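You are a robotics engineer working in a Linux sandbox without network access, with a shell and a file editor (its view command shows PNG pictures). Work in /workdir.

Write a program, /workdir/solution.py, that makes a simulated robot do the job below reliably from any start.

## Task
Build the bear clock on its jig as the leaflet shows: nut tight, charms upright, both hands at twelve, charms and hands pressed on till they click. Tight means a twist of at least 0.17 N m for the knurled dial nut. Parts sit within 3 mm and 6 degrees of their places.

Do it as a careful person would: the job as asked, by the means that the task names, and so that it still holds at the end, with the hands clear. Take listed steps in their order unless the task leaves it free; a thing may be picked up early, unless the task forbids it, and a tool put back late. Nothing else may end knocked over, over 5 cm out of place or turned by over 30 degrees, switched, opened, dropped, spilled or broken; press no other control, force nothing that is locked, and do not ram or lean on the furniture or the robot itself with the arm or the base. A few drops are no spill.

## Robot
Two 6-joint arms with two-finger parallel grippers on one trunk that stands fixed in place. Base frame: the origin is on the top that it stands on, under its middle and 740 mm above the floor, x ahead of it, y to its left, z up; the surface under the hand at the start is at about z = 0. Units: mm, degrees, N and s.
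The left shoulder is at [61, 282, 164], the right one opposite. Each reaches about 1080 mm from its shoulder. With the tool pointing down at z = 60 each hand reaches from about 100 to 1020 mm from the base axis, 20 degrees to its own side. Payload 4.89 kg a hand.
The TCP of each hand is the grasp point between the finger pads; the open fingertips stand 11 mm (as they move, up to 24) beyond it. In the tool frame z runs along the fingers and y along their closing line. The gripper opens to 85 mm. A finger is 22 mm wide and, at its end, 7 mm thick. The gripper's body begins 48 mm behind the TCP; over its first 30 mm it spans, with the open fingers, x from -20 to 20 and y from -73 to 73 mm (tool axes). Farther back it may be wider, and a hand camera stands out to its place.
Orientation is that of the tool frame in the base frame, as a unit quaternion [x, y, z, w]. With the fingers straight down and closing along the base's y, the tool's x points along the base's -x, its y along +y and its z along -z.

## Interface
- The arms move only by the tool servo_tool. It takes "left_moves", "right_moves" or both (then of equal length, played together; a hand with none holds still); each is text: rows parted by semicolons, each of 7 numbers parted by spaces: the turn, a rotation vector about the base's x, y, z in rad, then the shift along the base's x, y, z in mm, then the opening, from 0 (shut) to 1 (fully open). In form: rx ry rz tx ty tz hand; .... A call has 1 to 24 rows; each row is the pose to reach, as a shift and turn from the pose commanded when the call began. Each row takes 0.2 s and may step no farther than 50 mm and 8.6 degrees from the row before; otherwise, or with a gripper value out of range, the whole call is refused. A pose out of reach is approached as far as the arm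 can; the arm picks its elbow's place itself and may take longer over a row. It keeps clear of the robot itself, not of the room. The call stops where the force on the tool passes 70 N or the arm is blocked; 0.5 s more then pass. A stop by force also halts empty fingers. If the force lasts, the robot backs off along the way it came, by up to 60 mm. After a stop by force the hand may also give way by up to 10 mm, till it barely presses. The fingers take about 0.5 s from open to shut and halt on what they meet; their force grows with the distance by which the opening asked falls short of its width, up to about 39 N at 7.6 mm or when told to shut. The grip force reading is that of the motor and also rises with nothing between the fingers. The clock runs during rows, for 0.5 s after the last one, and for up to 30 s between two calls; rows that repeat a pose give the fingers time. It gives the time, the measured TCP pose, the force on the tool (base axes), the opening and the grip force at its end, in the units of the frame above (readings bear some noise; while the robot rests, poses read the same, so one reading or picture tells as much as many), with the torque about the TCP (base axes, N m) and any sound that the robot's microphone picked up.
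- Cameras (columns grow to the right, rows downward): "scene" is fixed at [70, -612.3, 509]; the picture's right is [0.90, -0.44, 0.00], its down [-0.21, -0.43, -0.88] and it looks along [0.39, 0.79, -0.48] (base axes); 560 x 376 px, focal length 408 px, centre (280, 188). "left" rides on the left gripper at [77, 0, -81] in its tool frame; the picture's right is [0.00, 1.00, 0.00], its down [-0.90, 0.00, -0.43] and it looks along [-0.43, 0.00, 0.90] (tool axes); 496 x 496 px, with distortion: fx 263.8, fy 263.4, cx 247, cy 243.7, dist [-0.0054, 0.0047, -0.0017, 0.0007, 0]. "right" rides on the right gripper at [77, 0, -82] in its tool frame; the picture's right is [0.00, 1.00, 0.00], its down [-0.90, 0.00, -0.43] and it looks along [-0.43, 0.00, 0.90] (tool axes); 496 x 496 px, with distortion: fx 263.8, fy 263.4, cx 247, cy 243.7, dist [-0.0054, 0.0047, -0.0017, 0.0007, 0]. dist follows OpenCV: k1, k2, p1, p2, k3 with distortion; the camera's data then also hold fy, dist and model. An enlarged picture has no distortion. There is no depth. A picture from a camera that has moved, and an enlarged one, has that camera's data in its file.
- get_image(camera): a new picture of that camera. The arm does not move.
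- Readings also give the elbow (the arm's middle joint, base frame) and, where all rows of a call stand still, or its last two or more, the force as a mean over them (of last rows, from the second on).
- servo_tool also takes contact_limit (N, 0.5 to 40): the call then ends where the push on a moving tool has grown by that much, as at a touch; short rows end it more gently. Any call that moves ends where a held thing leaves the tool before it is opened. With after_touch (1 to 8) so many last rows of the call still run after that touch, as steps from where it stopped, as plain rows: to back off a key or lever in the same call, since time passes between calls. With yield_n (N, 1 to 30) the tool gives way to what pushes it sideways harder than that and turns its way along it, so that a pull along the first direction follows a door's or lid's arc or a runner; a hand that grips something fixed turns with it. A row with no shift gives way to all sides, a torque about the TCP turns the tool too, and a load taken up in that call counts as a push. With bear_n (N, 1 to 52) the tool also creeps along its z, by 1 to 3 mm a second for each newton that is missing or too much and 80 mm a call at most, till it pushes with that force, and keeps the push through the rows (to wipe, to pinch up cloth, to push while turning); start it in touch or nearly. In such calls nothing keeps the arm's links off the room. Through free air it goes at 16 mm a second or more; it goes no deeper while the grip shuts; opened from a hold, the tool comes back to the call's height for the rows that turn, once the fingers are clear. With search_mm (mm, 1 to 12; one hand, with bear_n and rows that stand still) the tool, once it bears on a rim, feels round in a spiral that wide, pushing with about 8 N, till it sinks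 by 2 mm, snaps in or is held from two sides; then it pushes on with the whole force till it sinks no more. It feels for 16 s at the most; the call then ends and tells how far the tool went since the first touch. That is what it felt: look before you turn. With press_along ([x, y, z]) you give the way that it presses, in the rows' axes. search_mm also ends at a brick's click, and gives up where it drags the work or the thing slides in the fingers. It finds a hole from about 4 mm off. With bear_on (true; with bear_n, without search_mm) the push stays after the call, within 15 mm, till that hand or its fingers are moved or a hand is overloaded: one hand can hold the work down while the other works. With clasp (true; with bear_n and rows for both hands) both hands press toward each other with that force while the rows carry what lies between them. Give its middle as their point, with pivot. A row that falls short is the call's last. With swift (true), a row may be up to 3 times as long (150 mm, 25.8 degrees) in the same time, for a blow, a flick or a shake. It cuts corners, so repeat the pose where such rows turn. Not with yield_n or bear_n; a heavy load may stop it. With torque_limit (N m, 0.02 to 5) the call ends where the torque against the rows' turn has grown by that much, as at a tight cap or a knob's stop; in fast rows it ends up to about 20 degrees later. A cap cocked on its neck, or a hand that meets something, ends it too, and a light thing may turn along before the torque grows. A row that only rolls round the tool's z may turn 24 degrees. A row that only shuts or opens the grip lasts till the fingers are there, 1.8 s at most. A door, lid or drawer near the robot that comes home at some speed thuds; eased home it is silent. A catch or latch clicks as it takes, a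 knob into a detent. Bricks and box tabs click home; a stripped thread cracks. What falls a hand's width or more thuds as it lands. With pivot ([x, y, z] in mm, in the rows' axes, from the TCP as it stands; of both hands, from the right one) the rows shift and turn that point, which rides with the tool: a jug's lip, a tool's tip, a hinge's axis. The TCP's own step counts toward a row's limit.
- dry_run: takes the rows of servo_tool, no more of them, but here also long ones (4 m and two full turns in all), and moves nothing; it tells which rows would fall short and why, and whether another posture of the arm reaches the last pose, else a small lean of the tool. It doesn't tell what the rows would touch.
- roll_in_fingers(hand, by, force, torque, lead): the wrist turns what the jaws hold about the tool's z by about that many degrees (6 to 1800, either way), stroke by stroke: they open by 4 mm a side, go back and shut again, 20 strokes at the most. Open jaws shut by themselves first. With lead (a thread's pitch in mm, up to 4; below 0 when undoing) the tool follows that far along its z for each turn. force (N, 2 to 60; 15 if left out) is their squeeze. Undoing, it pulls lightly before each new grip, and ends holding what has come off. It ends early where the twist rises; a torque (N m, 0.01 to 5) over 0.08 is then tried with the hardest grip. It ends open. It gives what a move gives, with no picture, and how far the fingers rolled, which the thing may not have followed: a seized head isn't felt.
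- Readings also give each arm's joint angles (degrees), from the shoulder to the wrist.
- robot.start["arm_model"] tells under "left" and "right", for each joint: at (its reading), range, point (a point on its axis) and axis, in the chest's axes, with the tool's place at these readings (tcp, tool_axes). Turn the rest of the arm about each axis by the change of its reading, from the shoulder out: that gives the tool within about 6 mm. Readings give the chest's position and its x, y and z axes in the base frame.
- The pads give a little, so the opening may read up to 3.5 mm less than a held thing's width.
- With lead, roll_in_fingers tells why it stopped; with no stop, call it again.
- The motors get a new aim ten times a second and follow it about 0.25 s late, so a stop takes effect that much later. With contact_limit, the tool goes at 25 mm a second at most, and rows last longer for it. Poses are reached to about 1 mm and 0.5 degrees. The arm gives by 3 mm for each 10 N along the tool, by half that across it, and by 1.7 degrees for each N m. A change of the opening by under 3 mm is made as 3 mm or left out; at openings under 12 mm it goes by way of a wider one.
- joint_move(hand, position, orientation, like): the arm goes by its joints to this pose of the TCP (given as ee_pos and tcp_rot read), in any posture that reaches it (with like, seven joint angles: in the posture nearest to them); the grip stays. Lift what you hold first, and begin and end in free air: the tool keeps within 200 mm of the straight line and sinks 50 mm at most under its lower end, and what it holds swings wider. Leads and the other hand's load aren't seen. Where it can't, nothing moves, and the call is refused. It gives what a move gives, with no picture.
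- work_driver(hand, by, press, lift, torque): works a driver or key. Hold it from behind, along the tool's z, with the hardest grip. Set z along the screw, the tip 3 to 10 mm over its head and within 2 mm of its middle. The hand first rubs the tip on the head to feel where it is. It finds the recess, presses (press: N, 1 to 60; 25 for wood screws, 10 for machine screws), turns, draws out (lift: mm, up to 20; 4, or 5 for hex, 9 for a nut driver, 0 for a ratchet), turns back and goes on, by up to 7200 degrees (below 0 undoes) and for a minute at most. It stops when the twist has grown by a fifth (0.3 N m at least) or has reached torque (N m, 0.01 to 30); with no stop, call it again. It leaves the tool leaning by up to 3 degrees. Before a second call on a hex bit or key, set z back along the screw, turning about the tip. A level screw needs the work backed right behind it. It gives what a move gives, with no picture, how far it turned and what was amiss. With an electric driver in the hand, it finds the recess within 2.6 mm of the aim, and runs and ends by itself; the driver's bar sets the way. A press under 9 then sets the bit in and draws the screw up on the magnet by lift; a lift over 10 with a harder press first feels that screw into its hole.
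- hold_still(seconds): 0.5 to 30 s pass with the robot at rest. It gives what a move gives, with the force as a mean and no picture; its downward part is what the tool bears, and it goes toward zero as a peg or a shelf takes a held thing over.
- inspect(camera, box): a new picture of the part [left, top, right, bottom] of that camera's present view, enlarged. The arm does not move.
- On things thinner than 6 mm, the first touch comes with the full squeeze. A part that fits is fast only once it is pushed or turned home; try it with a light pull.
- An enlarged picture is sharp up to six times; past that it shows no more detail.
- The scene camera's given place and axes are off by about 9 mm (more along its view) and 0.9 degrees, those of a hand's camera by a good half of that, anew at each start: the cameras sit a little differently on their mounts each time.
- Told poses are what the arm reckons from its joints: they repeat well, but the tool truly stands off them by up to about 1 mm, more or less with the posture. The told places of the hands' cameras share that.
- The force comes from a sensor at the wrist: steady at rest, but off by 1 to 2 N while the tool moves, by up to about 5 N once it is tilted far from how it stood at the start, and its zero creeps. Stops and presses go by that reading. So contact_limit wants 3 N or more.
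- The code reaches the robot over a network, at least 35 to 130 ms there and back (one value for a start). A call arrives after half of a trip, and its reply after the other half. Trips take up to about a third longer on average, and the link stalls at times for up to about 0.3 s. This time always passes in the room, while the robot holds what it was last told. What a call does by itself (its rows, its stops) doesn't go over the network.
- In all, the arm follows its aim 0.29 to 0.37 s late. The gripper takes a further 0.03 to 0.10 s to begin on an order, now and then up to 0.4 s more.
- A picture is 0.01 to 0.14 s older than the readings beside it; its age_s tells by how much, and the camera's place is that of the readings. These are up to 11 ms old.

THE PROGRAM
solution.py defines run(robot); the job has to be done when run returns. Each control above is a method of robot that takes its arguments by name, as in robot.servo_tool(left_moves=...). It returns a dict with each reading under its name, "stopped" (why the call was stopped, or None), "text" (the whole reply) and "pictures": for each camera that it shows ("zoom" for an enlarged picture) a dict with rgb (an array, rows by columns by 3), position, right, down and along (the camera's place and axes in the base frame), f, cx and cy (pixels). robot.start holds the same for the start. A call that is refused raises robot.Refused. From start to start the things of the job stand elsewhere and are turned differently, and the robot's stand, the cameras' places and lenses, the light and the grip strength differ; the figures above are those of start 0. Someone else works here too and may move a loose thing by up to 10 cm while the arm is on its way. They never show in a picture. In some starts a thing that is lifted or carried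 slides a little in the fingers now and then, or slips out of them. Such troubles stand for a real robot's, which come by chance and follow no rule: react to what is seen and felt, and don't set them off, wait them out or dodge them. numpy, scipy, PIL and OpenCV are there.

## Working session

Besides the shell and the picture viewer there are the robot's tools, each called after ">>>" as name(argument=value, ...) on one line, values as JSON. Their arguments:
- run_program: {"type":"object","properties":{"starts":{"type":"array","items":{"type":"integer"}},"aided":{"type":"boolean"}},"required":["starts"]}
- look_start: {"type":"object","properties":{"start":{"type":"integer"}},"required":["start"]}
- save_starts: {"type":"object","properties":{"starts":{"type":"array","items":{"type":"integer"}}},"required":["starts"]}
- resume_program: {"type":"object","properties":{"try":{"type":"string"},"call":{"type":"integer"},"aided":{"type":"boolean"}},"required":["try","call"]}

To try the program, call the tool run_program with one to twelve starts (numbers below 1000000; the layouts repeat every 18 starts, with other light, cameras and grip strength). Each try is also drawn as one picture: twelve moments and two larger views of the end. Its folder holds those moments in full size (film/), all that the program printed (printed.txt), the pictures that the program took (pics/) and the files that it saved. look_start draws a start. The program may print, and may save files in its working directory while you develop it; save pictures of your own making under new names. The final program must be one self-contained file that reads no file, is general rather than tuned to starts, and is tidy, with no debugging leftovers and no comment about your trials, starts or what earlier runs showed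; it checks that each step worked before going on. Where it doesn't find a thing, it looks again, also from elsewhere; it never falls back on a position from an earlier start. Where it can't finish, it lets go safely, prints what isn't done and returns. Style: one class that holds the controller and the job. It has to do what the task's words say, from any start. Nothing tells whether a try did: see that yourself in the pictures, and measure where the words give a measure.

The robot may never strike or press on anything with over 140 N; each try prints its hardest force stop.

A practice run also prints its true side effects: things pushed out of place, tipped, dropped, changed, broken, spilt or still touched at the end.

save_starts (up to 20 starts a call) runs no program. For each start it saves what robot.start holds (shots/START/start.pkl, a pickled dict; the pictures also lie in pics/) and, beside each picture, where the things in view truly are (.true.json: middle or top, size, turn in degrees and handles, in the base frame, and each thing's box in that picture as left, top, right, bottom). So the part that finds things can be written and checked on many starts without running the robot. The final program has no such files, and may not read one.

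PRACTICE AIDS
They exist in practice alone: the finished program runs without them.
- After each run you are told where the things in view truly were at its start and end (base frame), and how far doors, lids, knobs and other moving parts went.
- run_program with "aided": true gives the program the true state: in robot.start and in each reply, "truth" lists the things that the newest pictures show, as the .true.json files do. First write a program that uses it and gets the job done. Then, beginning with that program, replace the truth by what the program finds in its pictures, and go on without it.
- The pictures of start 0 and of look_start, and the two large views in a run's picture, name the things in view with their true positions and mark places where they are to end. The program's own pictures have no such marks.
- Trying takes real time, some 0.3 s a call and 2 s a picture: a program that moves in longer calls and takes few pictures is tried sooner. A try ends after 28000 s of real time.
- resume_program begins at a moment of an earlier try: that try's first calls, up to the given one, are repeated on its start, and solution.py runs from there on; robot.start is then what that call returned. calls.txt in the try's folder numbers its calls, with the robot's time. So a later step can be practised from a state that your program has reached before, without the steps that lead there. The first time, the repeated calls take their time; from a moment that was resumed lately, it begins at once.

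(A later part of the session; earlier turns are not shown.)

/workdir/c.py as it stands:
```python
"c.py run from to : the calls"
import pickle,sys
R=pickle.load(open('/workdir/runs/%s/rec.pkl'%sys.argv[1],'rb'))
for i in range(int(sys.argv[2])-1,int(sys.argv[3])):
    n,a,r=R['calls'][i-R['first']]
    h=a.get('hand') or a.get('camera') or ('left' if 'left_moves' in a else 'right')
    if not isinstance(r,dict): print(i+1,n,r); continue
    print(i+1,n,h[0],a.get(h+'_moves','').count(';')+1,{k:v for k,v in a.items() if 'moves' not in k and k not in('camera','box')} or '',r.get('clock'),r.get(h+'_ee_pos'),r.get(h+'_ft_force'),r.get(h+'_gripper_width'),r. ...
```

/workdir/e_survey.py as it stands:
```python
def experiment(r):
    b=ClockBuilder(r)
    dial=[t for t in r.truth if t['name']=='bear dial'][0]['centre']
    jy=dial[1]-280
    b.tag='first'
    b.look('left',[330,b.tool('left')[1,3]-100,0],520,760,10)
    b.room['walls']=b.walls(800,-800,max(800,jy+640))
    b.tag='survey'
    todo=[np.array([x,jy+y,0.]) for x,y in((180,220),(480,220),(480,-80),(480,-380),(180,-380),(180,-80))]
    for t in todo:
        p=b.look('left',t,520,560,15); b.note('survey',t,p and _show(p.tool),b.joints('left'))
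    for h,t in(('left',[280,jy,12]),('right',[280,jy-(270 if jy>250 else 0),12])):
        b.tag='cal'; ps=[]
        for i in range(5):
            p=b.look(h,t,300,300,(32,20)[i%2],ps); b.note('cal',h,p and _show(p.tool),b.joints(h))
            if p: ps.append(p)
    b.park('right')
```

```bash
cd /workdir && cat src/e_survey.py
```

```text
    # ------------------------------------------------------------------------ the survey

    def find_jig(self):
        """Looks along the bench till the jig is seen; the arm on its side becomes the main one."""
        pictures = []
        middle = self.tool("left")[1, 3] - 140
        for slant, across in product((10, 28), (0, -300, 300, -600, -900)):
            hand = "left" if middle + across > -100 else "right"
            pictures += self.look_round(hand, [330, middle + across, 0], 520, 760, [slant])
            merit, pose = max((search(group, pale_wood, JIG_PLAN, JIG_EDGES, BOARD_TOP, range(0, 90, 3), calibrate=True)
                               for group in (pictures[-1:], pictures)[:len(pictures)]), key=lambda found: found[0], default=(0, None))
            self.note("jig", merit)  #dev
            if merit > 0.8 and hand != ("left" if pose[1, 3] > 0 else "right"):
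                hand = OTHER[hand]
                pictures += self.look_round(hand, pose[:3, 3], 520, 760, [slant])
            if merit > 0.8:
                self.room["jig"] = jig_solids(pose)
                pose, close = self.calibrate(hand, pose, JIG_EDGES)
                if pose is not None:
                    self.jig = best_quarter(close, pose, FULL_WALL_EDGES)
                    self.main, self.room["jig"] = hand, jig_solids(self.jig)
                    return
        raise RuntimeError("the jig is nowhere to be seen")

    def calibrate(self, hand, pose, edges):
        """Finds how a hand's camera sits, from several views of one board.

        Returns the board's pose, or None if the views do not agree, and the pictures.
        """
        pictures = self.look_round(hand, pose[:3, 3] + [0, 0, BOARD_TOP], 300, 300, (32, 20, 32, 20, 32))
        pose, agreement, error = fit_pose(pictures, pose, printed(edges), [12, 12, 8, 5, 3, 2, 1, 1], FLAT, True)
        self.note("calibrated", hand, agreement, _show(pose), error[:3, 3])  #dev
        if agreement < 0.28 or len(pictures) < 3:
            return None, pictures
        self.calibrated.add(hand)
        self.mount_error[hand] = self.mount_error[hand] @ error
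        for picture in pictures:
            picture.camera = picture.told @ self.mount_error[hand]
        return pose, pictures

    def overview(self, slant):
        """Pictures that cover the bench round the jig."""
        side, middle = SIDE[self.main], self.jig[1, 3]
        return [picture for x, y in ((180, 220), (490, 220), (490, -80), (490, -380), (180, -380), (180, -80))
                for picture in self.look_round(self.main, [x, middle + side * y, 0], 520, 560, [slant])]

    def find_dial(self, pictures):
        """The pose of the loose dial's face, or None."""
        found = [search(pictures, pale_wood, DIAL_PLAN, DIAL_EDGES, height, range(0, 360, 6), loose=True) for height in (69, 40, 9)]
        merit, pose = max(found, key=lambda one: one[0])
        self.note("dial", [round(m, 2) for m, _ in found], _show(pose))  #dev
        return pose if merit > 1.0 else None

    def find_block(self, pictures):
        """Looks for the block that is meant to bear the loose dial, when the dial is not on it."""
        found = [search(pictures, dark_wood, BLOCK_PLAN, BLOCK_EDGES, 60, [yaw], [(self.jig, 130), (self.dial, 60)]) for yaw in range(0, 90, 10)]
        merit, pose = max(found, key=lambda one: one[0])
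        self.note("block", merit, _show(pose))  #dev
        if merit > 0.7:
            self.block, self.room["block"] = pose, [solid(pose, 50, 50, 0, 60)]

    def survey(self):
        """Finds the jig and maps what stands round it."""
        self.find_jig()
        side, (x, y) = SIDE[self.main], self.jig[:2, 3]
        self.room["walls"] = walls(x + 495, y - 640, y + 640)
        pictures = self.overview(22)
        score, leaflet = match_plan(pictures, paper, LEAFLET_PLAN, 0, range(-130, -49, 2))
        self.note("leaflet", score, _show(leaflet))  #dev
        self.dial = self.find_dial(pictures)
        if self.dial is None:
            pictures += self.overview(8)
            self.dial = self.find_dial(pictures)
        if self.dial is None:
            raise RuntimeError("the dial is nowhere to be seen")
        self.room["dial"] = dial_solids(self.dial)
        self.room["block"] = [column(shift(*self.dial[:2, 3]), 75, 0, self.dial[2, 3] - 9)]
        if tilt_of(self.dial) > 5 or self.dial[2, 3] < 60:
            self.find_block(pictures)
        merit, rack = search(pictures, pale_wood, RACK_PLAN, RACK_EDGES, RACK_TOP, range(0, 180, 3),
                             [(self.jig, 150), (self.dial, 130), (shift(x, y - side * 900), 350)])
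        self.note("rack", merit, _show(rack))  #dev
        if merit > 0.75:
            self.rack, self.room["rack"] = rack, [solid(rack, 112, 84, 0, RACK_TOP)]
        if score > 0.45:
            right, left = sorted((y - side * 650, y + side * 520))
            self.room["leaflet"] = leaflet_solids(leaflet)
            self.room["unexplored"] = unexplored(-3000, right) + unexplored(left, 3000)
        self.bench = pictures
        self.gather_hints(pictures)
        for pose, edges in ((self.jig, JIG_EDGES), (self.rack, RACK_EDGES)):
            if len(self.calibrated) < 2 and pose is not None and np.linalg.norm(pose[:3, 3] - SHOULDER[OTHER[self.main]]) < 1050:
                self.calibrate(OTHER[self.main], pose, edges)
```

```bash
cd /workdir && cat src/c_vision.py | sed -n 1,359p
```

```text
# ---------------------------------------------------------------------------- pictures

def camera_pose(shown):
    left, _, right = np.linalg.svd(np.array([shown["right"], shown["down"], shown["along"]], float).T)
    pose = shift(*shown["position"])
    pose[:3, :3] = left @ right
    return pose


def project(picture, points, camera=None):
    camera = picture.camera if camera is None else camera
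    seen = (np.asarray(points) - camera[:3, 3]) @ camera[:3, :3]
    return seen[..., :2] / np.maximum(seen[..., 2:], 1e-3) * picture.focal + picture.centre


def rays(picture, pixels):
    pixels = (np.asarray(pixels, float) - picture.centre) / picture.focal
    return unit(np.concatenate([pixels, np.ones_like(pixels[..., :1])], -1) @ picture.camera[:3, :3].T)


def on_plane(picture, pixels, height):
    lines, eye = rays(picture, pixels), picture.camera[:3, 3]
    return eye + lines * (height - eye[2]) / np.minimum(lines[..., 2:], -1e-3)


def log_colours(rgb, blur=0.8):
    """Per pixel: log of red over green, log of green over blue, and log of the brightness."""
    smooth = cv2.GaussianBlur(np.asarray(rgb, np.float32), (0, 0), blur) + 4
    red, green, blue = np.moveaxis(np.log(smooth), 2, 0)
    return np.dstack([red - green, green - blue, np.log(smooth.mean(2))])


def table_tint(images):
    """The commonest wooden hue in the images: the table, against which colours are judged."""
    hues = np.vstack([log_colours(rgb)[::8, ::8, :2].reshape(-1, 2) for rgb in images])
    tint = np.array([0.25, 0.27])
    for radius in (0.2, 0.12, 0.08, 0.05, 0.05):
        near = np.linalg.norm(hues - tint, axis=1) < radius
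        tint = hues[near].mean(0) if near.any() else tint
    return tint


def colours(rgb, tint):
    """Redness, yellowness and brightness, all zero on the bare table."""
    logs = log_colours(rgb) - np.r_[tint, 0].astype(np.float32)
    table = np.hypot(logs[..., 0], logs[..., 1]) < 0.08
    logs[..., 2] -= np.median(logs[..., 2][table]) if table.mean() > 0.03 else 4.8
    return logs


def ramp(values, zero, one):
    return np.clip((values - zero) / (one - zero), 0, 1)


def sample(image, pixels, outside=0):
    pixels = np.asarray(pixels, np.float32)
    return cv2.remap(image, pixels.reshape(len(pixels), -1, 2), None, cv2.INTER_LINEAR,
                     borderValue=(outside,) * 4).reshape(pixels.shape[:-1] + image.shape[2:])


def paint(mask, pixels, value=1):
    cv2.fillPoly(mask, [np.round(np.clip(pixels, -4000, 4000) * 8).astype(np.int32)], value, shift=3)


def robot_mask(picture):
    """1 where the picture may show the robot itself."""
    mask = np.zeros((PICTURE, PICTURE), np.uint8)
    pad, tip = picture.opening / 2, fingertip(picture.opening)
    for side in (1, -1):
        corners = [(x, side * y, z) for x in (-11.5, 11.5) for y in (pad - 0.3, pad + 8) for z in (tip + 0.5, tip - 40)]
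        paint(mask, cv2.convexHull(project(picture, apply(picture.tool, corners)).astype(np.float32))[:, 0])
    hand = gripper_spheres(picture.opening)[:-3]
    spheres = [np.c_[apply(picture.tool, hand[:, :3]), hand[:, 3]][hand[:, 3] > 5], STANDING]
    spheres += [np.c_[arm_at(name, joints)[1][0], LINKS[:, 5] + 3][:WRIST_ON] for name, joints in picture.joints.items()]
    for *centre, radius in np.vstack(spheres):
        line = np.array(centre) - picture.camera[:3, 3]
        if line @ picture.camera[:3, 2] > 1.2 * radius:
            across = unit(np.cross(line, picture.camera[:3, 0]))
            paint(mask, project(picture, centre + ring(1.04 * radius, 16) @ [across, unit(np.cross(line, across))]))
    return mask


# ---------------------------------------------------------------------------- finding large things

CELL = 4.0


def pale_wood(picture):
    return ramp(picture.colours[..., 1] - picture.colours[..., 0], 0.05, 0.12)


def dark_wood(picture):
    red, yellow, bright = np.moveaxis(picture.colours, 2, 0)
    return ramp(red + yellow, 0.06, 0.18) * ramp(yellow - red, 0.14, 0.09) * ramp(bright, -0.7, -0.4)


def paper(picture):
    red, yellow, bright = np.moveaxis(picture.colours, 2, 0)
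    return ramp(red, -0.07, -0.13) * ramp(red, -0.45, -0.35) * ramp(bright, 0.0, 0.2)


def match_plan(pictures, colour, plan, height, yaws, avoid=()):
    """Where a plan fits best on the pictures as seen from above: (agreement up to 1, pose)."""
    xs, ys = np.arange(-60, 860, CELL), np.arange(-1100, 1400, CELL)
    cells = np.stack([*np.meshgrid(xs, ys), np.full((len(ys), len(xs)), height)], 2)
    total, weight = np.zeros((2, len(ys), len(xs)), np.float32)
    for picture in pictures:
        pixels, free = project(picture, cells), 1 - picture.robot.astype(np.float32)
        total += sample(cv2.blur((2 * colour(picture) - 1).astype(np.float32) * free, (3, 3)), pixels)
        weight += sample(free, pixels)
    mosaic = total / np.maximum(weight, 1)
    allowed = np.ones(mosaic.shape, np.float32)
    for pose, radius in avoid:
        allowed[np.linalg.norm(cells[..., :2] - pose[:2, 3], axis=2) < radius] = 0
    half = int(np.linalg.norm(np.vstack([outline for outline, _ in plan]), axis=1).max() / CELL) + 1
    best = 0.0, np.eye(4)
    for yaw in yaws:
        template = np.zeros((2 * half + 1, 2 * half + 1), np.float32)
        for outline, value in plan:
            paint(template, outline @ turn("z", yaw)[:2, :2].T / CELL + half, value)
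        template /= 2 * np.where(template > 0, (template > 0).sum(), (template < 0).sum())
        _, score, _, (across, down) = cv2.minMaxLoc(cv2.filter2D(mosaic, -1, template, borderType=cv2.BORDER_CONSTANT) * allowed)
        if score > best[0]:
            best = score, planar(xs[across], ys[down], 0, yaw)
    return best


# ---------------------------------------------------------------------------- fitting poses

FLAT, FREE = [0, 1, 5], [0, 1, 2, 3, 4, 5]


def find_edges(picture, field, edges, pose, camera, reach):
    """Looks across each projected edge point for the nearest strong step in the field.

    In a field of one channel only a step from inside to outside counts. Returns the points in
    view, the pixel found for each, the edge's normal there, and whether there was a step.
    """
    pixels = project(picture, apply(pose, edges[:, :3]), camera)
    tangents = unit(project(picture, apply(pose, edges[:, :3] + 0.1 * edges[:, 3:]), camera) - pixels)
    normals = tangents[:, ::-1] * [-1, 1]
    steps = np.arange(-int(reach) - 3, int(reach) + 4.0)
    lines = pixels[:, None] + steps[:, None] * normals[:, None]
    profile = sum(sample(field, lines + offset * tangents[:, None]) for offset in (-1.5, 0, 1.5)) / 3
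    slope = profile[:, :-2] - profile[:, 2:]
    if field.ndim == 3:
        slope = np.linalg.norm(slope, axis=2) / np.clip(0.4 * profile.mean((1, 2)), 22, 50)[:, None]
    steps = steps[1:-1]
    peak = np.argmax((slope * np.exp(-0.5 * (steps / reach) ** 2))[:, 1:-1], 1) + 1
    before, at, after = (slope[np.arange(len(peak)), peak + k] for k in (-1, 0, 1))
    found = (at >= np.maximum(before, after)) & (at > 0.12)
    offsets = steps[peak] + found * 0.5 * (before - after) / np.minimum(before - 2 * at + after, -1e-6)
    free = sample(picture.robot, lines[:, [len(steps) // 2 - 2, len(steps) // 2 + 4]], 1).max(1) == 0
    return edges[free, :3], (pixels + normals * offsets[:, None])[free], normals[free], found[free]


def fit_pose(pictures, pose, evidence, reaches, free=FREE, calibrate=False, slack=None):
    """Moves a model till its edges lie on those in the pictures.

    evidence(picture, pose) gives the field to search and the model's edges; reaches are the search
    widths (mm), round by round; free names the freedoms, in the model's frame, and slack how far
    they are expected to be off. With calibrate, the camera's error is fitted too. Of several
    pictures each may shift a little, as the arm does not quite stand where it reckons.
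    Returns the pose, the share of the edge points that agree, and the camera's error.
    """
    change = np.zeros(12 + 2 * len(pictures))
    free = list(free) + list(range(6, 12)) * calibrate + list(range(12, len(change))) * (len(pictures) > 1)
    stiffness = np.r_[np.full(6, 1e3) if slack is None else slack, [10] * 3, [1] * 3, np.full(2 * len(pictures), 0.25)][free] ** -2.0

    def camera_of(index):
        return pictures[index].camera @ twist(change[6:12]) @ shift(*change[12 + 2 * index:14 + 2 * index])

    def misses(index, grain, points, pixels, normals):
        """How far points miss their edges, and how that changes with each freedom."""
        picture, model, camera = pictures[index], pose @ twist(change[:6]), camera_of(index)
        seen = apply(inverse(camera) @ model, points)
        flat = seen[:, :2] / seen[:, 2:]
        pull = np.c_[normals, -(normals * flat).sum(1)] * picture.focal / seen[:, 2:]
        push = pull @ camera[:3, :3].T @ model[:3, :3]
        slopes = np.zeros((len(points), len(change)))
        slopes[:, :12] = np.c_[push, np.radians(np.cross(points, push)), -pull, -np.radians(np.cross(seen, pull))]
        slopes[:, 12 + 2 * index:14 + 2 * index] = -pull[:, :2]
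        return np.c_[slopes[:, free], ((flat * picture.focal + picture.centre - pixels) * normals).sum(1)] / grain

    agreement = 0.0
    for reach in reaches:
        now, matches, count = pose @ twist(change[:6]), [], 0
        for index, picture in enumerate(pictures):
            scale = picture.focal / np.linalg.norm(now[:3, 3] - picture.camera[:3, 3])
            field, edges = evidence(picture, now)
            if len(edges):
                *match, found = find_edges(picture, field, edges, now, camera_of(index), max(2.0, reach * scale))
                matches.append((index, max(1.0, 0.3 * scale), *(part[found] for part in match)))
                count += len(found)
        if sum(len(match[2]) for match in matches) < 12:
            return pose, 0.0, np.eye(4)
        for softness in (2.0, 1.4, 1.0, 1.0, 1.0):
            table = np.vstack([misses(*match) for match in matches])
            slopes, miss = table[:, :-1], table[:, -1]
            weighted = slopes.T / (1 + (miss / (softness * max(0.5, reach / 2))) ** 2)
            change[free] -= np.linalg.solve(weighted @ slopes + np.diag(stiffness), weighted @ miss + stiffness * change[free])
        agreement = (np.abs(miss) < 1.2).sum() / count
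    return pose @ twist(change[:6]), agreement, twist(change[6:12])


def printed(edges):
    """Evidence for a model whose edges show as any change of colour."""
    return lambda picture, pose: (picture.smooth, edges)


def best_quarter(pictures, pose, edges):
    """Of the four quarter turns of a square thing, the one in which the telling edges show best."""
    turned = [pose @ turn("z", 90 * quarter) for quarter in range(4)]
    return max(turned, key=lambda one: fit_pose(pictures, one, printed(edges), [1], FLAT, slack=[0.05] * 6)[1])


def lean_dial(pictures, pose):
    """Shifts and tilts a rough pose of the dial, by narrowing random trials, till its spots have their colours."""
    random, best = np.random.default_rng(0), np.zeros((1, 6))
    points = np.vstack([spots for spots, _ in DIAL_SPOTS])
    weights = np.concatenate([np.full(len(spots), sign / len(spots)) for spots, sign in DIAL_SPOTS])
    fields = [cv2.blur((2 * pale_wood(picture) - 1).astype(np.float32) * (1 - picture.robot), (5, 5)) for picture in pictures]
    for spread in 0.7 ** np.arange(9):
        changes = random.choice(best, 900) + spread * random.normal(0, [10, 10, 25, 20, 20, 16], (900, 6))
        placed = apply_each(np.array([pose @ twist(change) for change in changes]), points)
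        scores = sum(sample(field, project(picture, placed)) @ weights for picture, field in zip(pictures, fields))
        best = changes[np.argsort(-scores)[:20]]
    return pose @ twist(best[0])


def search(pictures, colour, plan, edges, height, yaws, avoid=(), loose=False, calibrate=False):
    """Tries the likeliest places of a large thing against its edges: (merit up to 2, pose).

    All stand flat on the table but the dial, which is loose.
    """
    avoid, best = list(avoid), (0.0, np.eye(4))
    for _ in range(3):
        score, pose = match_plan(pictures, colour, plan, height, yaws, avoid)
        avoid.append((pose, 120))
        pose = lean_dial(pictures, shift(z=height) @ pose) if loose else pose
        pose, agreement, _ = fit_pose(pictures, pose, printed(edges), [14, 9, 6, 4, 3, 2][loose:], FREE if loose else FLAT, calibrate)
        if agreement > (0.5 if loose else 0.35) and score + agreement > best[0]:
            best = score + agreement, pose
        if best[0] > 1.25:
            break
    return best


# ---------------------------------------------------------------------------- finding small parts

def membership(picture, kind):
    """How far each pixel has the colour of a kind of part, or, for "other", of anything but wood."""
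    red, yellow, bright = np.moveaxis(picture.colours, 2, 0)
    brown = ramp(red - 0.5 * yellow, 0.06, 0.15) * ramp(bright, -1.7, -1.2)
    shaded_brass = ramp(yellow - 1.2 * np.abs(red), 0.25, 0.4)
    shaded_pink = ramp(red - 2 * yellow, 0.35, 0.6) * ramp(red, 0.9, 0.7) * ramp(red, 0.1, 0.2)
    red, yellow = np.exp(red + 0.2) - 1, 1 - np.exp(-yellow - 0.25)
    brass = np.maximum(ramp(yellow - 0.9 * red, 0.22, 0.32), shaded_brass)
    grey = ramp(np.hypot(red, yellow), 0.19, 0.09)
    return {"bear": lambda: brown * ramp(yellow - 0.15 * red, 0.0, 0.04),
            "heart": lambda: np.maximum(ramp(red, 0.08, 0.2) * ramp(-yellow - 0.1 * red, -0.04, 0.04), shaded_pink),
            "star": lambda: ramp(-red, 0.0, 0.1) * ramp(-yellow, 0.0, 0.12),
            "nut": lambda: brass,
            "minute hand": lambda: ramp(red, 0.3, 0.55) * ramp(np.abs(yellow / np.maximum(red, 0.1)), 0.2, 0.1),
            "hour hand": lambda: grey * ramp(bright, 0.35, 0.15),
            "movement": lambda: np.maximum(grey, brass),
            "other": lambda: np.max([brown, brass, grey, ramp(-red, 0.0, 0.1)], 0)}[kind]().astype(np.float32)


def blobs(picture, kind, depth):
    """Outlines (pixels) of the patches of a kind's colour, for things about depth mm from the camera."""
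    grain = picture.focal / depth
    soft = cv2.GaussianBlur(membership(picture, kind) * (1 - picture.robot), (0, 0), 0.6 * grain)
    brush = cv2.getStructuringElement(cv2.MORPH_ELLIPSE, (2 * int(1.2 * grain + 0.5) + 1,) * 2)
    mask = cv2.morphologyEx((soft > 0.5).astype(np.uint8), cv2.MORPH_CLOSE, brush)
    outlines = []
    for outline in cv2.findContours(mask, cv2.RETR_EXTERNAL, cv2.CHAIN_APPROX_NONE)[0]:
        left, top, width, height = cv2.boundingRect(outline)
        if 2.2 * mask[top:top + height, left:left + width].sum() > cv2.contourArea(outline) > 60 * grain ** 2:
            outlines.append(outline[:, 0].astype(np.float32))
    return outlines


def silhouette(picture, layers, pose):
    mask = np.zeros((PICTURE, PICTURE), np.uint8)
    for outline, *heights in layers:
        bottom, top = (project(picture, apply(pose, lifted(outline, z))) for z in heights)
        for face in [bottom, top, *np.stack([bottom, top, np.roll(top, 1, 0), np.roll(bottom, 1, 0)], 1)]:
            paint(mask, face, 255)
    return mask


def contour_edges(picture, shape, pose):
    """The edge points of a shape that form its contour in the picture, each with the outside on its left."""
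    pixels = project(picture, apply(pose, shape.edges[:, :3]))
    normals = unit(project(picture, apply(pose, shape.edges[:, :3] + 0.1 * shape.edges[:, 3:])) - pixels)[:, ::-1] * [-1, 1]
    behind, ahead = sample(silhouette(picture, shape.layers, pose), pixels[:, None] + np.array([[-1.6], [1.6]]) * normals[:, None]).T / 255
    return np.c_[shape.edges[:, :3], shape.edges[:, 3:] * np.sign(behind - ahead)[:, None]][np.abs(behind - ahead) > 0.6]


def fit_part(pictures, kind, pose, slack, axes=np.eye(4), by_colour=False):
    """Fits a part to the edges in the pictures; returns its pose and a merit up to 1.

    slack tells how far it may be off, along and about the axes. by_colour first draws a rough pose
    on to the patch of the part's colour, and counts the colour in the merit.
    """
    model, centring = KINDS[kind], shift(*KINDS[kind].middle)
    centring[:3, :3] = pose[:3, :3].T @ axes[:3, :3]
    back = inverse(centring)

    def centred(edges):
        return np.c_[apply(back, edges[:, :3]), edges[:, 3:] @ centring[:3, :3]]

    def coloured(picture, now):
        if kind not in picture.fields:
            picture.fields[kind] = cv2.GaussianBlur(membership(picture, kind), (0, 0), 1.2)
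        return picture.fields[kind], centred(contour_edges(picture, model, now @ back))

    def sharp(picture, now):
        facing = apply(inverse(now @ back), picture.camera[:3, 3])[2] > model.middle[2]
        edges = [contour_edges(picture, shape, now @ back) for shape in [model] + model.details * int(facing)]
        return picture.smooth, centred(np.vstack(edges + [model.front if facing else model.back]))

    now = pose @ centring
    if by_colour:
        now = fit_pose(pictures, now, coloured, (4, 2.5, 1.5), slack=np.divide(slack, [1, 1, 1, 20, 20, 1]))[0]
    now, merit, _ = fit_pose(pictures, now, sharp, (3.0, 2.0, 1.5, 0.9, 0.6, 0.4)[by_colour:], slack=slack)
    if by_colour:
        shown = np.concatenate([picture.fields[kind][silhouette(picture, model.layers, now @ back) > 0] for picture in pictures])
        merit *= ramp(shown.sum() / max(1, len(shown)), 0.1, 0.45)
    return now @ back, merit


def attitudes(period):
    """Rotations that cover all ways in which a part can lie."""
    leans = [(0, 1), (15, 6), (31, 12), (46, 16), (68, 16), (90, 20), (115, 14), (140, 10), (165, 4), (180, 1)]
    return Rotation.from_euler("ZXZ", [(bearing, lean, yaw - bearing) for lean, count in leans[:6 if period == 1 else None]
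                                       for bearing in np.arange(count) * 360 / count for yaw in range(0, period, 12)], degrees=True).as_matrix()


def guess_poses(views, kind, near):
    """Poses of a part with how badly its hull then misses the patches (mm); views are (picture, outline)."""
    directions, reaches = [], []
    for picture, outline in views:
        eye = picture.camera[:3, 3]
        sight = unit(near - eye)
        across = unit(np.cross(sight, picture.camera[:3, 0]))
        lines = rays(picture, outline)
        directions.append(ring(1, 24) @ [across, np.cross(sight, across)])
        reaches.append(((eye + lines * ((near - eye) @ sight) / (lines @ sight)[:, None] - near) @ directions[-1].T).max(0))
    directions, model = np.vstack(directions), KINDS[kind]
    turns = attitudes(model.period)
    missing = np.concatenate(reaches) - (model.corners - model.middle).dot(np.einsum("nij,ki->njk", turns, directions)).max(0)
    offsets = missing @ np.linalg.pinv(directions, 0.05).T
    poses = np.tile(np.eye(4), (len(turns), 1, 1))
    poses[:, :3, :3], poses[:, :3, 3] = turns, near + offsets - turns @ model.middle
    return poses, np.abs(missing - offsets @ directions.T).mean(1)
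```

```bash
cd /workdir && cat src/d_motion.py; cat v.py; ls runs/037_start77 | head -20; python3 c.py 037_start77 0 30
```

```text
class ClockBuilder:
    """Controls the two arms and builds the clock."""

    def __init__(self, robot):
        self.robot = robot
        self.state = robot.start
        self.at_rest, self.heard = True, ""
        self.random = np.random.default_rng(0)
        self.opening = {hand: FULL_OPENING for hand in SIDE}
        self.load = {hand: NO_LOAD for hand in SIDE}
        self.trail = {hand: [] for hand in SIDE}
        self.mount, self.lens, self.mount_error, self.overviews, self.tint = {}, {}, {}, {}, {}
        for hand in SIDE:
            shown = robot.start["pictures"][hand]
            self.mount[hand] = inverse(self.tool(hand)) @ camera_pose(shown)
            self.lens[hand] = shown["f"], np.array([shown["cx"], shown["cy"]])
            self.mount_error[hand] = np.eye(4)
            self.overviews[hand] = [shown["rgb"]]
        self.calibrated = set()
        self.room = {"table": [solid(np.eye(4), 3000, 3000, -100, 0)], "mast": MAST, "mounted": [],
                     "clutter": [solid(np.eye(4), 3000, 3000, 0, 28)], "unexplored": unexplored(-3000, 3000),
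                     "walls": walls(800, self.tool("right")[1, 3] - 300, self.tool("left")[1, 3] + 300)}
        self.main = self.active = "left"
        self.jig = self.rack = self.dial = self.block = None
        self.hints = {kind: [] for kind in KINDS}
        self.nut_face = np.array([0.0, 0.0, 1.0])
        self.bench, self.mounted, self.failed_grips, self.unconfirmed = [], [], [], []
        self.done = []  #dev

    # ------------------------------------------------------------------------ readings

    def command(self, name, **arguments):
        reply = getattr(self.robot, name)(**arguments)
        if "left_ee_pos" in reply:
            self.state, self.at_rest = reply, name == "hold_still"
        self.heard += str(reply.get("heard") or "") + " "
        return reply

    def tool(self, hand):
        pose = shift(*self.state[hand + "_ee_pos"])
        pose[:3, :3] = Rotation.from_quat(self.state[hand + "_tcp_rot"]).as_matrix()
        return pose

    def joints(self, hand):
        read = np.delete(np.array(self.state[hand + "_joint angles"], float), 2)
        solved = joints_for(hand, self.tool(hand))[0]
        return solved if np.abs(solved - read).max() < 5 else read

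    def width(self, hand):
        return self.state[hand + "_gripper_width"]

    # ------------------------------------------------------------------------ keeping clear

    def obstacles(self, ignore=()):
        """The solids of the room, except the groups named in ignore."""
        return [body for name, group in self.room.items() if name not in ignore for body in group]

    def spheres(self, hand, joints, opening, load):
        tools, links = arm_at(hand, joints)
        local = np.vstack([gripper_spheres(opening), load])
        return np.concatenate([links, apply_each(tools, local[:, :3])], 1), np.r_[LINKS[:, 5], local[:, 3]]

    def clearance(self, hand, joints, bodies, opening=None, load=None, other=PARKED):
        """For each row of joint angles, how far the arm stays from the bodies, itself and the other arm."""
        joints = np.reshape(joints, (-1, 6))
        result = np.full(len(joints), -np.inf)
        out = (UPPER_ARM * np.sin(np.radians(joints[:, 1])) + FOREARM * np.sin(np.radians(joints[:, 1:3].sum(1)))
               + WRIST * np.cos(np.radians(joints[:, 1:3].sum(1) - joints[:, 3])))
        valid = ((joints >= JOINT_LOW) & (joints <= JOINT_HIGH)).all(1) & (out > 60)
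        if not valid.any():
            return result
        centres, radii = self.spheres(hand, joints[valid], self.width(hand) if opening is None else opening,
                                      self.load[hand] if load is None else load)
        gaps = [(distance_to(body, centres[:, WRIST_ON:]) - radii[WRIST_ON:]).min(1) - PEDESTAL_MARGIN for body in PEDESTALS]
        gaps += [distance_to(body, centres[:, 0]) - HEEL_RADIUS for body in self.room["mounted"]]
        for body in bodies:
            near = distance_to(body, centres[:, len(LINKS) - 1]) < (np.inf if body.half[2] > 20 or len(self.load[hand]) > 30 else 260)
            gaps.append(np.full(len(centres), np.inf))
            gaps[-1][near] = (distance_to(body, centres[near]) - radii).min(1, initial=np.inf)
        link = np.r_[LINKS[:, 6], np.full(len(radii) - len(LINKS), 4)]
        inner, outer = link <= 1, (link >= 2) & (radii > 7)
        pairs = np.linalg.norm(centres[:, inner, None] - centres[:, None, outer], axis=3) - radii[inner, None] - radii[outer]
        gaps.append(pairs[:, link[outer] - link[inner, None] >= 2].min(1) - SELF_MARGIN)
        others, other_radii = self.spheres(OTHER[hand], other, self.width(OTHER[hand]), self.load[OTHER[hand]])
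        mine, theirs = radii > 7, other_radii > 7
        pairs = np.linalg.norm(centres[:, mine, None] - others[0, theirs], axis=3)
        gaps.append((pairs - radii[mine, None] - other_radii[theirs]).min((1, 2)) - SELF_MARGIN)
        result[valid] = np.min(gaps, 0)
        return result

    def route(self, hand, goal, ignore=()):
        """Postures from the present one to the goal, with clear joint-space lines between them."""
        start, bodies, other = self.joints(hand), self.obstacles(ignore), self.joints(OTHER[hand])
        ends = self.clearance(hand, [start, goal], bodies, other=other)
        known = {}

        def clear(a, b):
            key = a.tobytes() + b.tobytes()
            if key not in known:
                postures = np.linspace(a, b, 2 * steps_between(hand, a, b, 36, 8) + 1)
                need = np.full(len(postures), 12.0)
                for end, gap in zip((start, goal), ends):
                    need = np.minimum(need, gap - 1 + np.abs(postures - end).max(1) / 2)
                known[key] = (self.clearance(hand, postures, bodies, other=other) >= need).all()
            return known[key]

        def displaced(posture, offset):
            return joints_for(hand, shift(*offset) @ arm_at(hand, posture)[0][0])[0]

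        def detours():
            yield []
            for height in (30, 60, 100, 160, 240):
                over_start, over_goal = displaced(start, (0, 0, height)), displaced(goal, (0, 0, height))
                yield from ([over_goal], [over_start], [over_start, over_goal])
            for attempt in range(400):
                if attempt == 100:
                    yield from (self.trail[hand][:count] for count in range(1, len(self.trail[hand]) + 1))
                shares = self.random.uniform([0, 0.2, 0.75], [0.25, 0.8, 1])[self.random.random(3) < 0.7]
                yield [displaced(start + (goal - start) * share, self.random.normal([0, 0, 50], 40 + attempt / 3))
                       for share in shares]

        for stops in detours():
            path = [start, *stops, goal]
            if (self.clearance(hand, stops, bodies, other=other) > 0).all() and all(map(clear, path, path[1:])):
                return path
        return None

    # ------------------------------------------------------------------------ moving

    def rows(self, hand, poses):
        """Tool poses as the argument of a move."""
        now = self.tool(hand)
        rows = [[*rotation_between(now, pose), *(pose - now)[:3, 3], self.opening[hand] / FULL_OPENING] for pose in poses]
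        return {hand + "_moves": ";".join(" ".join("%.5f" % number for number in row) for row in rows)}

    def attainable(self, hand, poses):
        """Asks the robot whether the tool would get to the poses from where it is."""
        reply = self.command("dry_run", **self.rows(hand, poses))
        if "fall short" in reply["text"]: self.note("DRY", reply["text"][:200])  #dev
        return "fall short" not in reply["text"]

    def follow(self, hand, poses, **options):
        """Sends tool poses as rows. Returns why the arm stopped early, or None."""
        while poses:
            poses = line_between(self.tool(hand), poses[0], 48, 8.3) + poses[1:]
            sent, poses = poses[:ROWS], poses[ROWS:]
            reply = self.command("servo_tool", **self.rows(hand, sent), **options)
            if reply["stopped"]:
                return reply["stopped"]
            distance, angle = apart(self.tool(hand), sent[-1])
            if distance > 15 or angle > 5:
                return "fell short"
        return None

    def slide(self, hand, goal, step=30.0, rest=0, **options):
        """Moves the tool along a straight line."""
        return self.follow(hand, line_between(self.tool(hand), goal, step, 6) + [goal] * rest, **options)

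    def settle(self, hand, goal, tolerance=0.35):
        """Corrects the tool's pose till it is at the goal."""
        for _ in range(4):
            distance, angle = apart(self.tool(hand), goal)
            if distance < tolerance and angle < 0.4:
                break
            self.slide(hand, goal, rest=1)

    def set_opening(self, hand, opening):
        self.opening[hand] = min(opening, FULL_OPENING)
        self.follow(hand, [self.tool(hand)] * 2)

    def move_joints(self, hand, goal, ignore=(), pace=1.0):
        """Takes a clear way to a posture and tells whether the arm got there."""
        path = self.route(hand, goal, ignore)
        if path is None:
            self.note("no route", hand, goal)  #dev
            return False
        poses, self.trail[hand] = [], (path[-2::-1] + self.trail[hand])[:20]
        for a, b in zip(path, path[1:]):
            leg = list(arm_at(hand, np.linspace(a, b, steps_between(hand, a, b, 44 * pace, 7.6 * pace) + 1)[1:])[0])
            poses += leg + leg[-1:]
        stopped = self.follow(hand, poses)
        distance, angle = apart(self.tool(hand), poses[-1])
        if stopped or distance > 4 or angle > 2: self.note("MOVE FAILED", hand, stopped, distance, angle, self.state["text"][-400:])  #dev
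        return not stopped and distance < 4 and angle < 2

    def park(self, hand):
        if np.abs(self.joints(hand) - PARKED).max() > 3 and not self.move_joints(hand, PARKED):
            self.retreat(hand)
            if not self.move_joints(hand, PARKED):
                raise RuntimeError("the %s arm finds no way out of the work area" % hand)

    def travel(self, hand, goal, ignore=(), pace=1.0):
        """Takes the tool to a pose, with the other arm parked, and tells whether it got there."""
        self.park(OTHER[hand])
        self.active = hand
        return self.move_joints(hand, joints_for(hand, goal)[0], ignore, pace)

    def retreat(self, hand, distance=60.0, ignore=()):
        """Backs the tool off, straight up or along its own axis, whichever keeps it clearer."""
        now, bodies = self.tool(hand), self.obstacles(ignore)
        goals = [shift(z=distance) @ now, now @ shift(z=-distance), shift(z=distance / 2) @ now, now @ shift(z=-distance / 2)]
        gaps = self.clearance(hand, joints_for(hand, goals), bodies)
        self.slide(hand, goals[np.argmax(np.minimum(gaps, 5))], step=20)

    # ------------------------------------------------------------------------ looking

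    def photograph(self, hand, target, span):
        """A picture from the hand's camera, enlarged to a span (mm) round the target."""
        if not self.at_rest:
            self.command("hold_still", seconds=0.5)
        focal, centre = self.lens[hand]
        seen = apply(inverse(self.tool(hand) @ self.mount[hand] @ self.mount_error[hand]), target)
        half = int(np.clip(span / 2 / seen[2] * focal, 42, PICTURE / 2))
        left, top = np.clip(seen[:2] / seen[2] * focal + centre, half, PICTURE - half).astype(int) - half
        box = [int(left), int(top), int(left + 2 * half), int(top + 2 * half)]
        shown = self.command("inspect", camera=hand, box=box)["pictures"]["zoom"]
        picture = Record(hand=hand, rgb=np.asarray(shown["rgb"]), told=camera_pose(shown), focal=shown["f"],
                         centre=np.array([shown["cx"], shown["cy"]]) - 0.5, tool=self.tool(hand), opening=self.width(hand),
                         joints={name: self.joints(name) for name in SIDE}, fields={})
        if hand not in self.tint or span > 500:
            self.overviews[hand].append(picture.rgb)
            self.tint[hand] = table_tint(self.overviews[hand])
        picture.camera = picture.told @ self.mount_error[hand]
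        self.keep(picture, target)  #dev
        picture.colours = colours(picture.rgb, self.tint[hand])
        picture.smooth = cv2.GaussianBlur(picture.rgb.astype(np.float32), (0, 0), 0.8)
        picture.robot = robot_mask(picture)
        return picture

    def viewpoints(self, hand, target, distance, span, slant, unlike=()):
        """Clear tool poses that see the target, the best first.

        The line of sight is wanted at the slant from the vertical, and away from the lines of
        the pictures in unlike.
        """
        mount = self.mount[hand] @ self.mount_error[hand]
        above_fingers = min(18.0, np.degrees(span / 2 / distance))
        sight = (mount @ turn("x", above_fingers))[:3, 2]
        level = np.degrees(np.arctan2(-sight[0], sight[2]))
        poses, costs = [], []
        for yaw, lean, stretch in product(range(-180, 180, 20), (-45, -32, -20, -8, 8, 20, 32, 45), (1.0, 1.3, 1.7)):
            pose = turn("z", yaw) @ turn("y", level - lean) @ DOWN
            line = pose[:3, :3] @ sight
            poses.append(shift(*(target - distance * stretch * line - pose[:3, :3] @ mount[:3, 3])) @ pose)
            angles = [np.degrees(np.arccos(min(1, line @ unit(target - other.camera[:3, 3])))) for other in unlike]
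            costs.append(abs(abs(lean) - slant) / 15 + 5 * (stretch - 1) + max(0, 35 - min(angles, default=35)) / 5)
        joints = joints_for(hand, poses)
        effort = np.abs(joints - self.joints(hand)).max(1) / 100 + np.abs(joints[:, 5]) / 200
        bodies = self.obstacles()
        tall = self.obstacles(("unexplored", "clutter", "movement")) + PEDESTALS
        for index in np.argsort(costs + effort)[:np.isfinite(effort).sum()]:
            if self.clearance(hand, joints[index], bodies)[0] < 12:
                continue
            ray = np.linspace(apply(poses[index], mount[:3, 3]), target + [0, 0, 15], 30)[:-2]
            links = np.vstack([arm_at(hand, joints[index])[1][0, :WRIST_ON], arm_at(OTHER[hand], PARKED)[1][0, :WRIST_ON]])
            if (np.linalg.norm(ray[:, None] - links, axis=2).min() > 75
                    and all(distance_to(body, ray).min() > 5 for body in tall)):
                yield poses[index]

    def look(self, hand, target, distance, span, slant=25, unlike=()):
        """Moves the hand to see the target and returns a picture, or None where it cannot."""
        target = np.array(target, float)
        for _, pose in zip(range(3), self.viewpoints(hand, target, distance, span, slant, unlike)):
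            if self.travel(hand, pose):
                return self.photograph(hand, target, span)
        return None

    def look_round(self, hand, target, distance, span, slants):
        """Pictures of the target from several sides."""
        pictures = []
        for slant in slants:
            pictures += filter(None, [self.look(hand, target, distance, span, slant, pictures)])
        return pictures
"v.py run call... : sheet of the program's pictures"
from lib import *
P={p.call:p for p in pics(sys.argv[1])}
ims=[bgr(P[int(c)]) for c in sys.argv[2:]]
sheet(ims,'tmp/a.png',min(len(ims),4),360)
bench.pkl
calls.txt
film
film.png
log.txt
pics
printed.txt
rec.pkl
solution.py
state_122.pkl
state_83.pkl
0 servo_tool l 2  428.4 [-73.8, 254.1, 637.2] [0.3, -0.2, 0.1] 37.2  
1 servo_tool r 17  4.2 [-74.3, -254.5, 636.8] [0.2, -0.5, -0.2] 85.2  
2 servo_tool l 7  6.4 [334.9, 301.6, 434.3] [0.0, -0.1, 0.1] 85.2  
3 hold_still r 1 {'seconds': 0.5} 7.5 [-74.3, -254.3, 636.8] [0.5, -0.5, -0.3] 85.2  
4 inspect l 1  None None None None  
5 servo_tool l 10  11.1 [333.0, -2.2, 432.7] [0.0, 0.2, 0.4] 85.2  
6 hold_still r 1 {'seconds': 0.5} 12.2 [-74.2, -254.3, 636.8] [0.3, -0.5, -0.3] 85.2  
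7 inspect l 1  None None None None  
8 servo_tool l 15  17.6 [-73.6, 254.2, 638.3] [-0.1, -0.4, -0.2] 85.2  
9 servo_tool r 17  21.8 [298.3, -520.3, 416.9] [0.3, 0.5, -0.3] 85.2  
10 hold_still r 1 {'seconds': 0.5} 22.9 [298.3, -520.1, 416.9] [0.5, 0.7, -0.3] 85.2  
11 inspect r 1  None None None None  
12 servo_tool r 5  25.1 [335.2, -506.4, 270.9] [1.4, 0.2, -1.0] 85.2  
13 hold_still r 1 {'seconds': 0.5} 26.1 [335.3, -506.4, 270.9] [1.3, 0.2, -0.4] 85.2  
14 inspect r 1  None None None None  
15 servo_tool r 11  29.4 [211.0, -577.4, 303.3] [0.0, 0.5, 0.1] 85.2  stopped in row 8 (right hand): the arm was blocked (upper arm on something outside); the c
16 servo_tool r 7  30.4 [211.0, -577.2, 303.8] [-0.2, 0.5, 0.1] 85.2  stopped in row 2 (right hand): the arm was blocked (upper arm on something outside); the c
17 servo_tool r 22  35.9 [152.4, -400.7, 437.4] [0.9, 1.3, -1.5] 85.2  
18 servo_tool r 5  37.7 [153.1, -400.9, 270.9] [0.7, 0.9, -1.3] 85.2  
19 hold_still r 1 {'seconds': 0.5} 38.8 [153.1, -400.8, 270.8] [0.7, 1.0, -1.3] 85.2  
20 inspect r 1  None None None None  
21 servo_tool r 22  43.5 [197.3, -516.9, 539.3] [0.4, -0.2, -0.2] 85.2  stopped in row 16 (right hand): the arm was blocked (upper arm on something outside); the 
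22 servo_tool r 7  44.4 [197.8, -517.6, 537.5] [0.4, -0.4, 0.8] 85.2  stopped in row 2 (right hand): the arm was blocked (upper arm on something outside); the c
23 servo_tool r 22  45.5 [198.5, -518.2, 536.9] [-0.3, -0.2, 0.4] 85.2  stopped in row 2 (right hand): the arm was blocked (upper arm on something outside); the c
24 servo_tool r 7  46.5 [198.9, -519.0, 535.2] [0.5, -0.4, -0.1] 85.2  stopped in row 2 (right hand): the arm was blocked (upper arm on something outside); the c
25 servo_tool r 7  47.4 [199.1, -519.2, 534.5] [0.6, 0.2, 0.0] 85.2  stopped in row 2 (right hand): the arm was blocked (upper arm on something outside); the c
26 servo_tool r 5  48.4 [199.3, -519.4, 534.1] [0.5, -0.2, 0.1] 85.2  stopped in row 2 (right hand): the arm was blocked (upper arm on something outside); the c
27 servo_tool r 7  49.4 [199.9, -519.8, 532.5] [-0.1, 0.1, -0.1] 85.2  stopped in row 2 (right hand): the arm was blocked (upper arm on something outside); the c
28 servo_tool r 7  50.3 [200.1, -519.8, 532.0] [0.1, -0.1, 0.0] 85.2  stopped in row 2 (right hand): the arm was blocked (upper arm on something outside); the c
29 servo_tool r 5  51.3 [200.4, -520.1, 531.5] [0.5, -0.3, 0.1] 85.2  stopped in row 2 (right hand): the arm was blocked (upper arm on something outside); the c
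30 servo_tool r 16  55.4 [-73.7, -254.6, 637.5] [0.6, -0.2, -0.4] 85.2  
```

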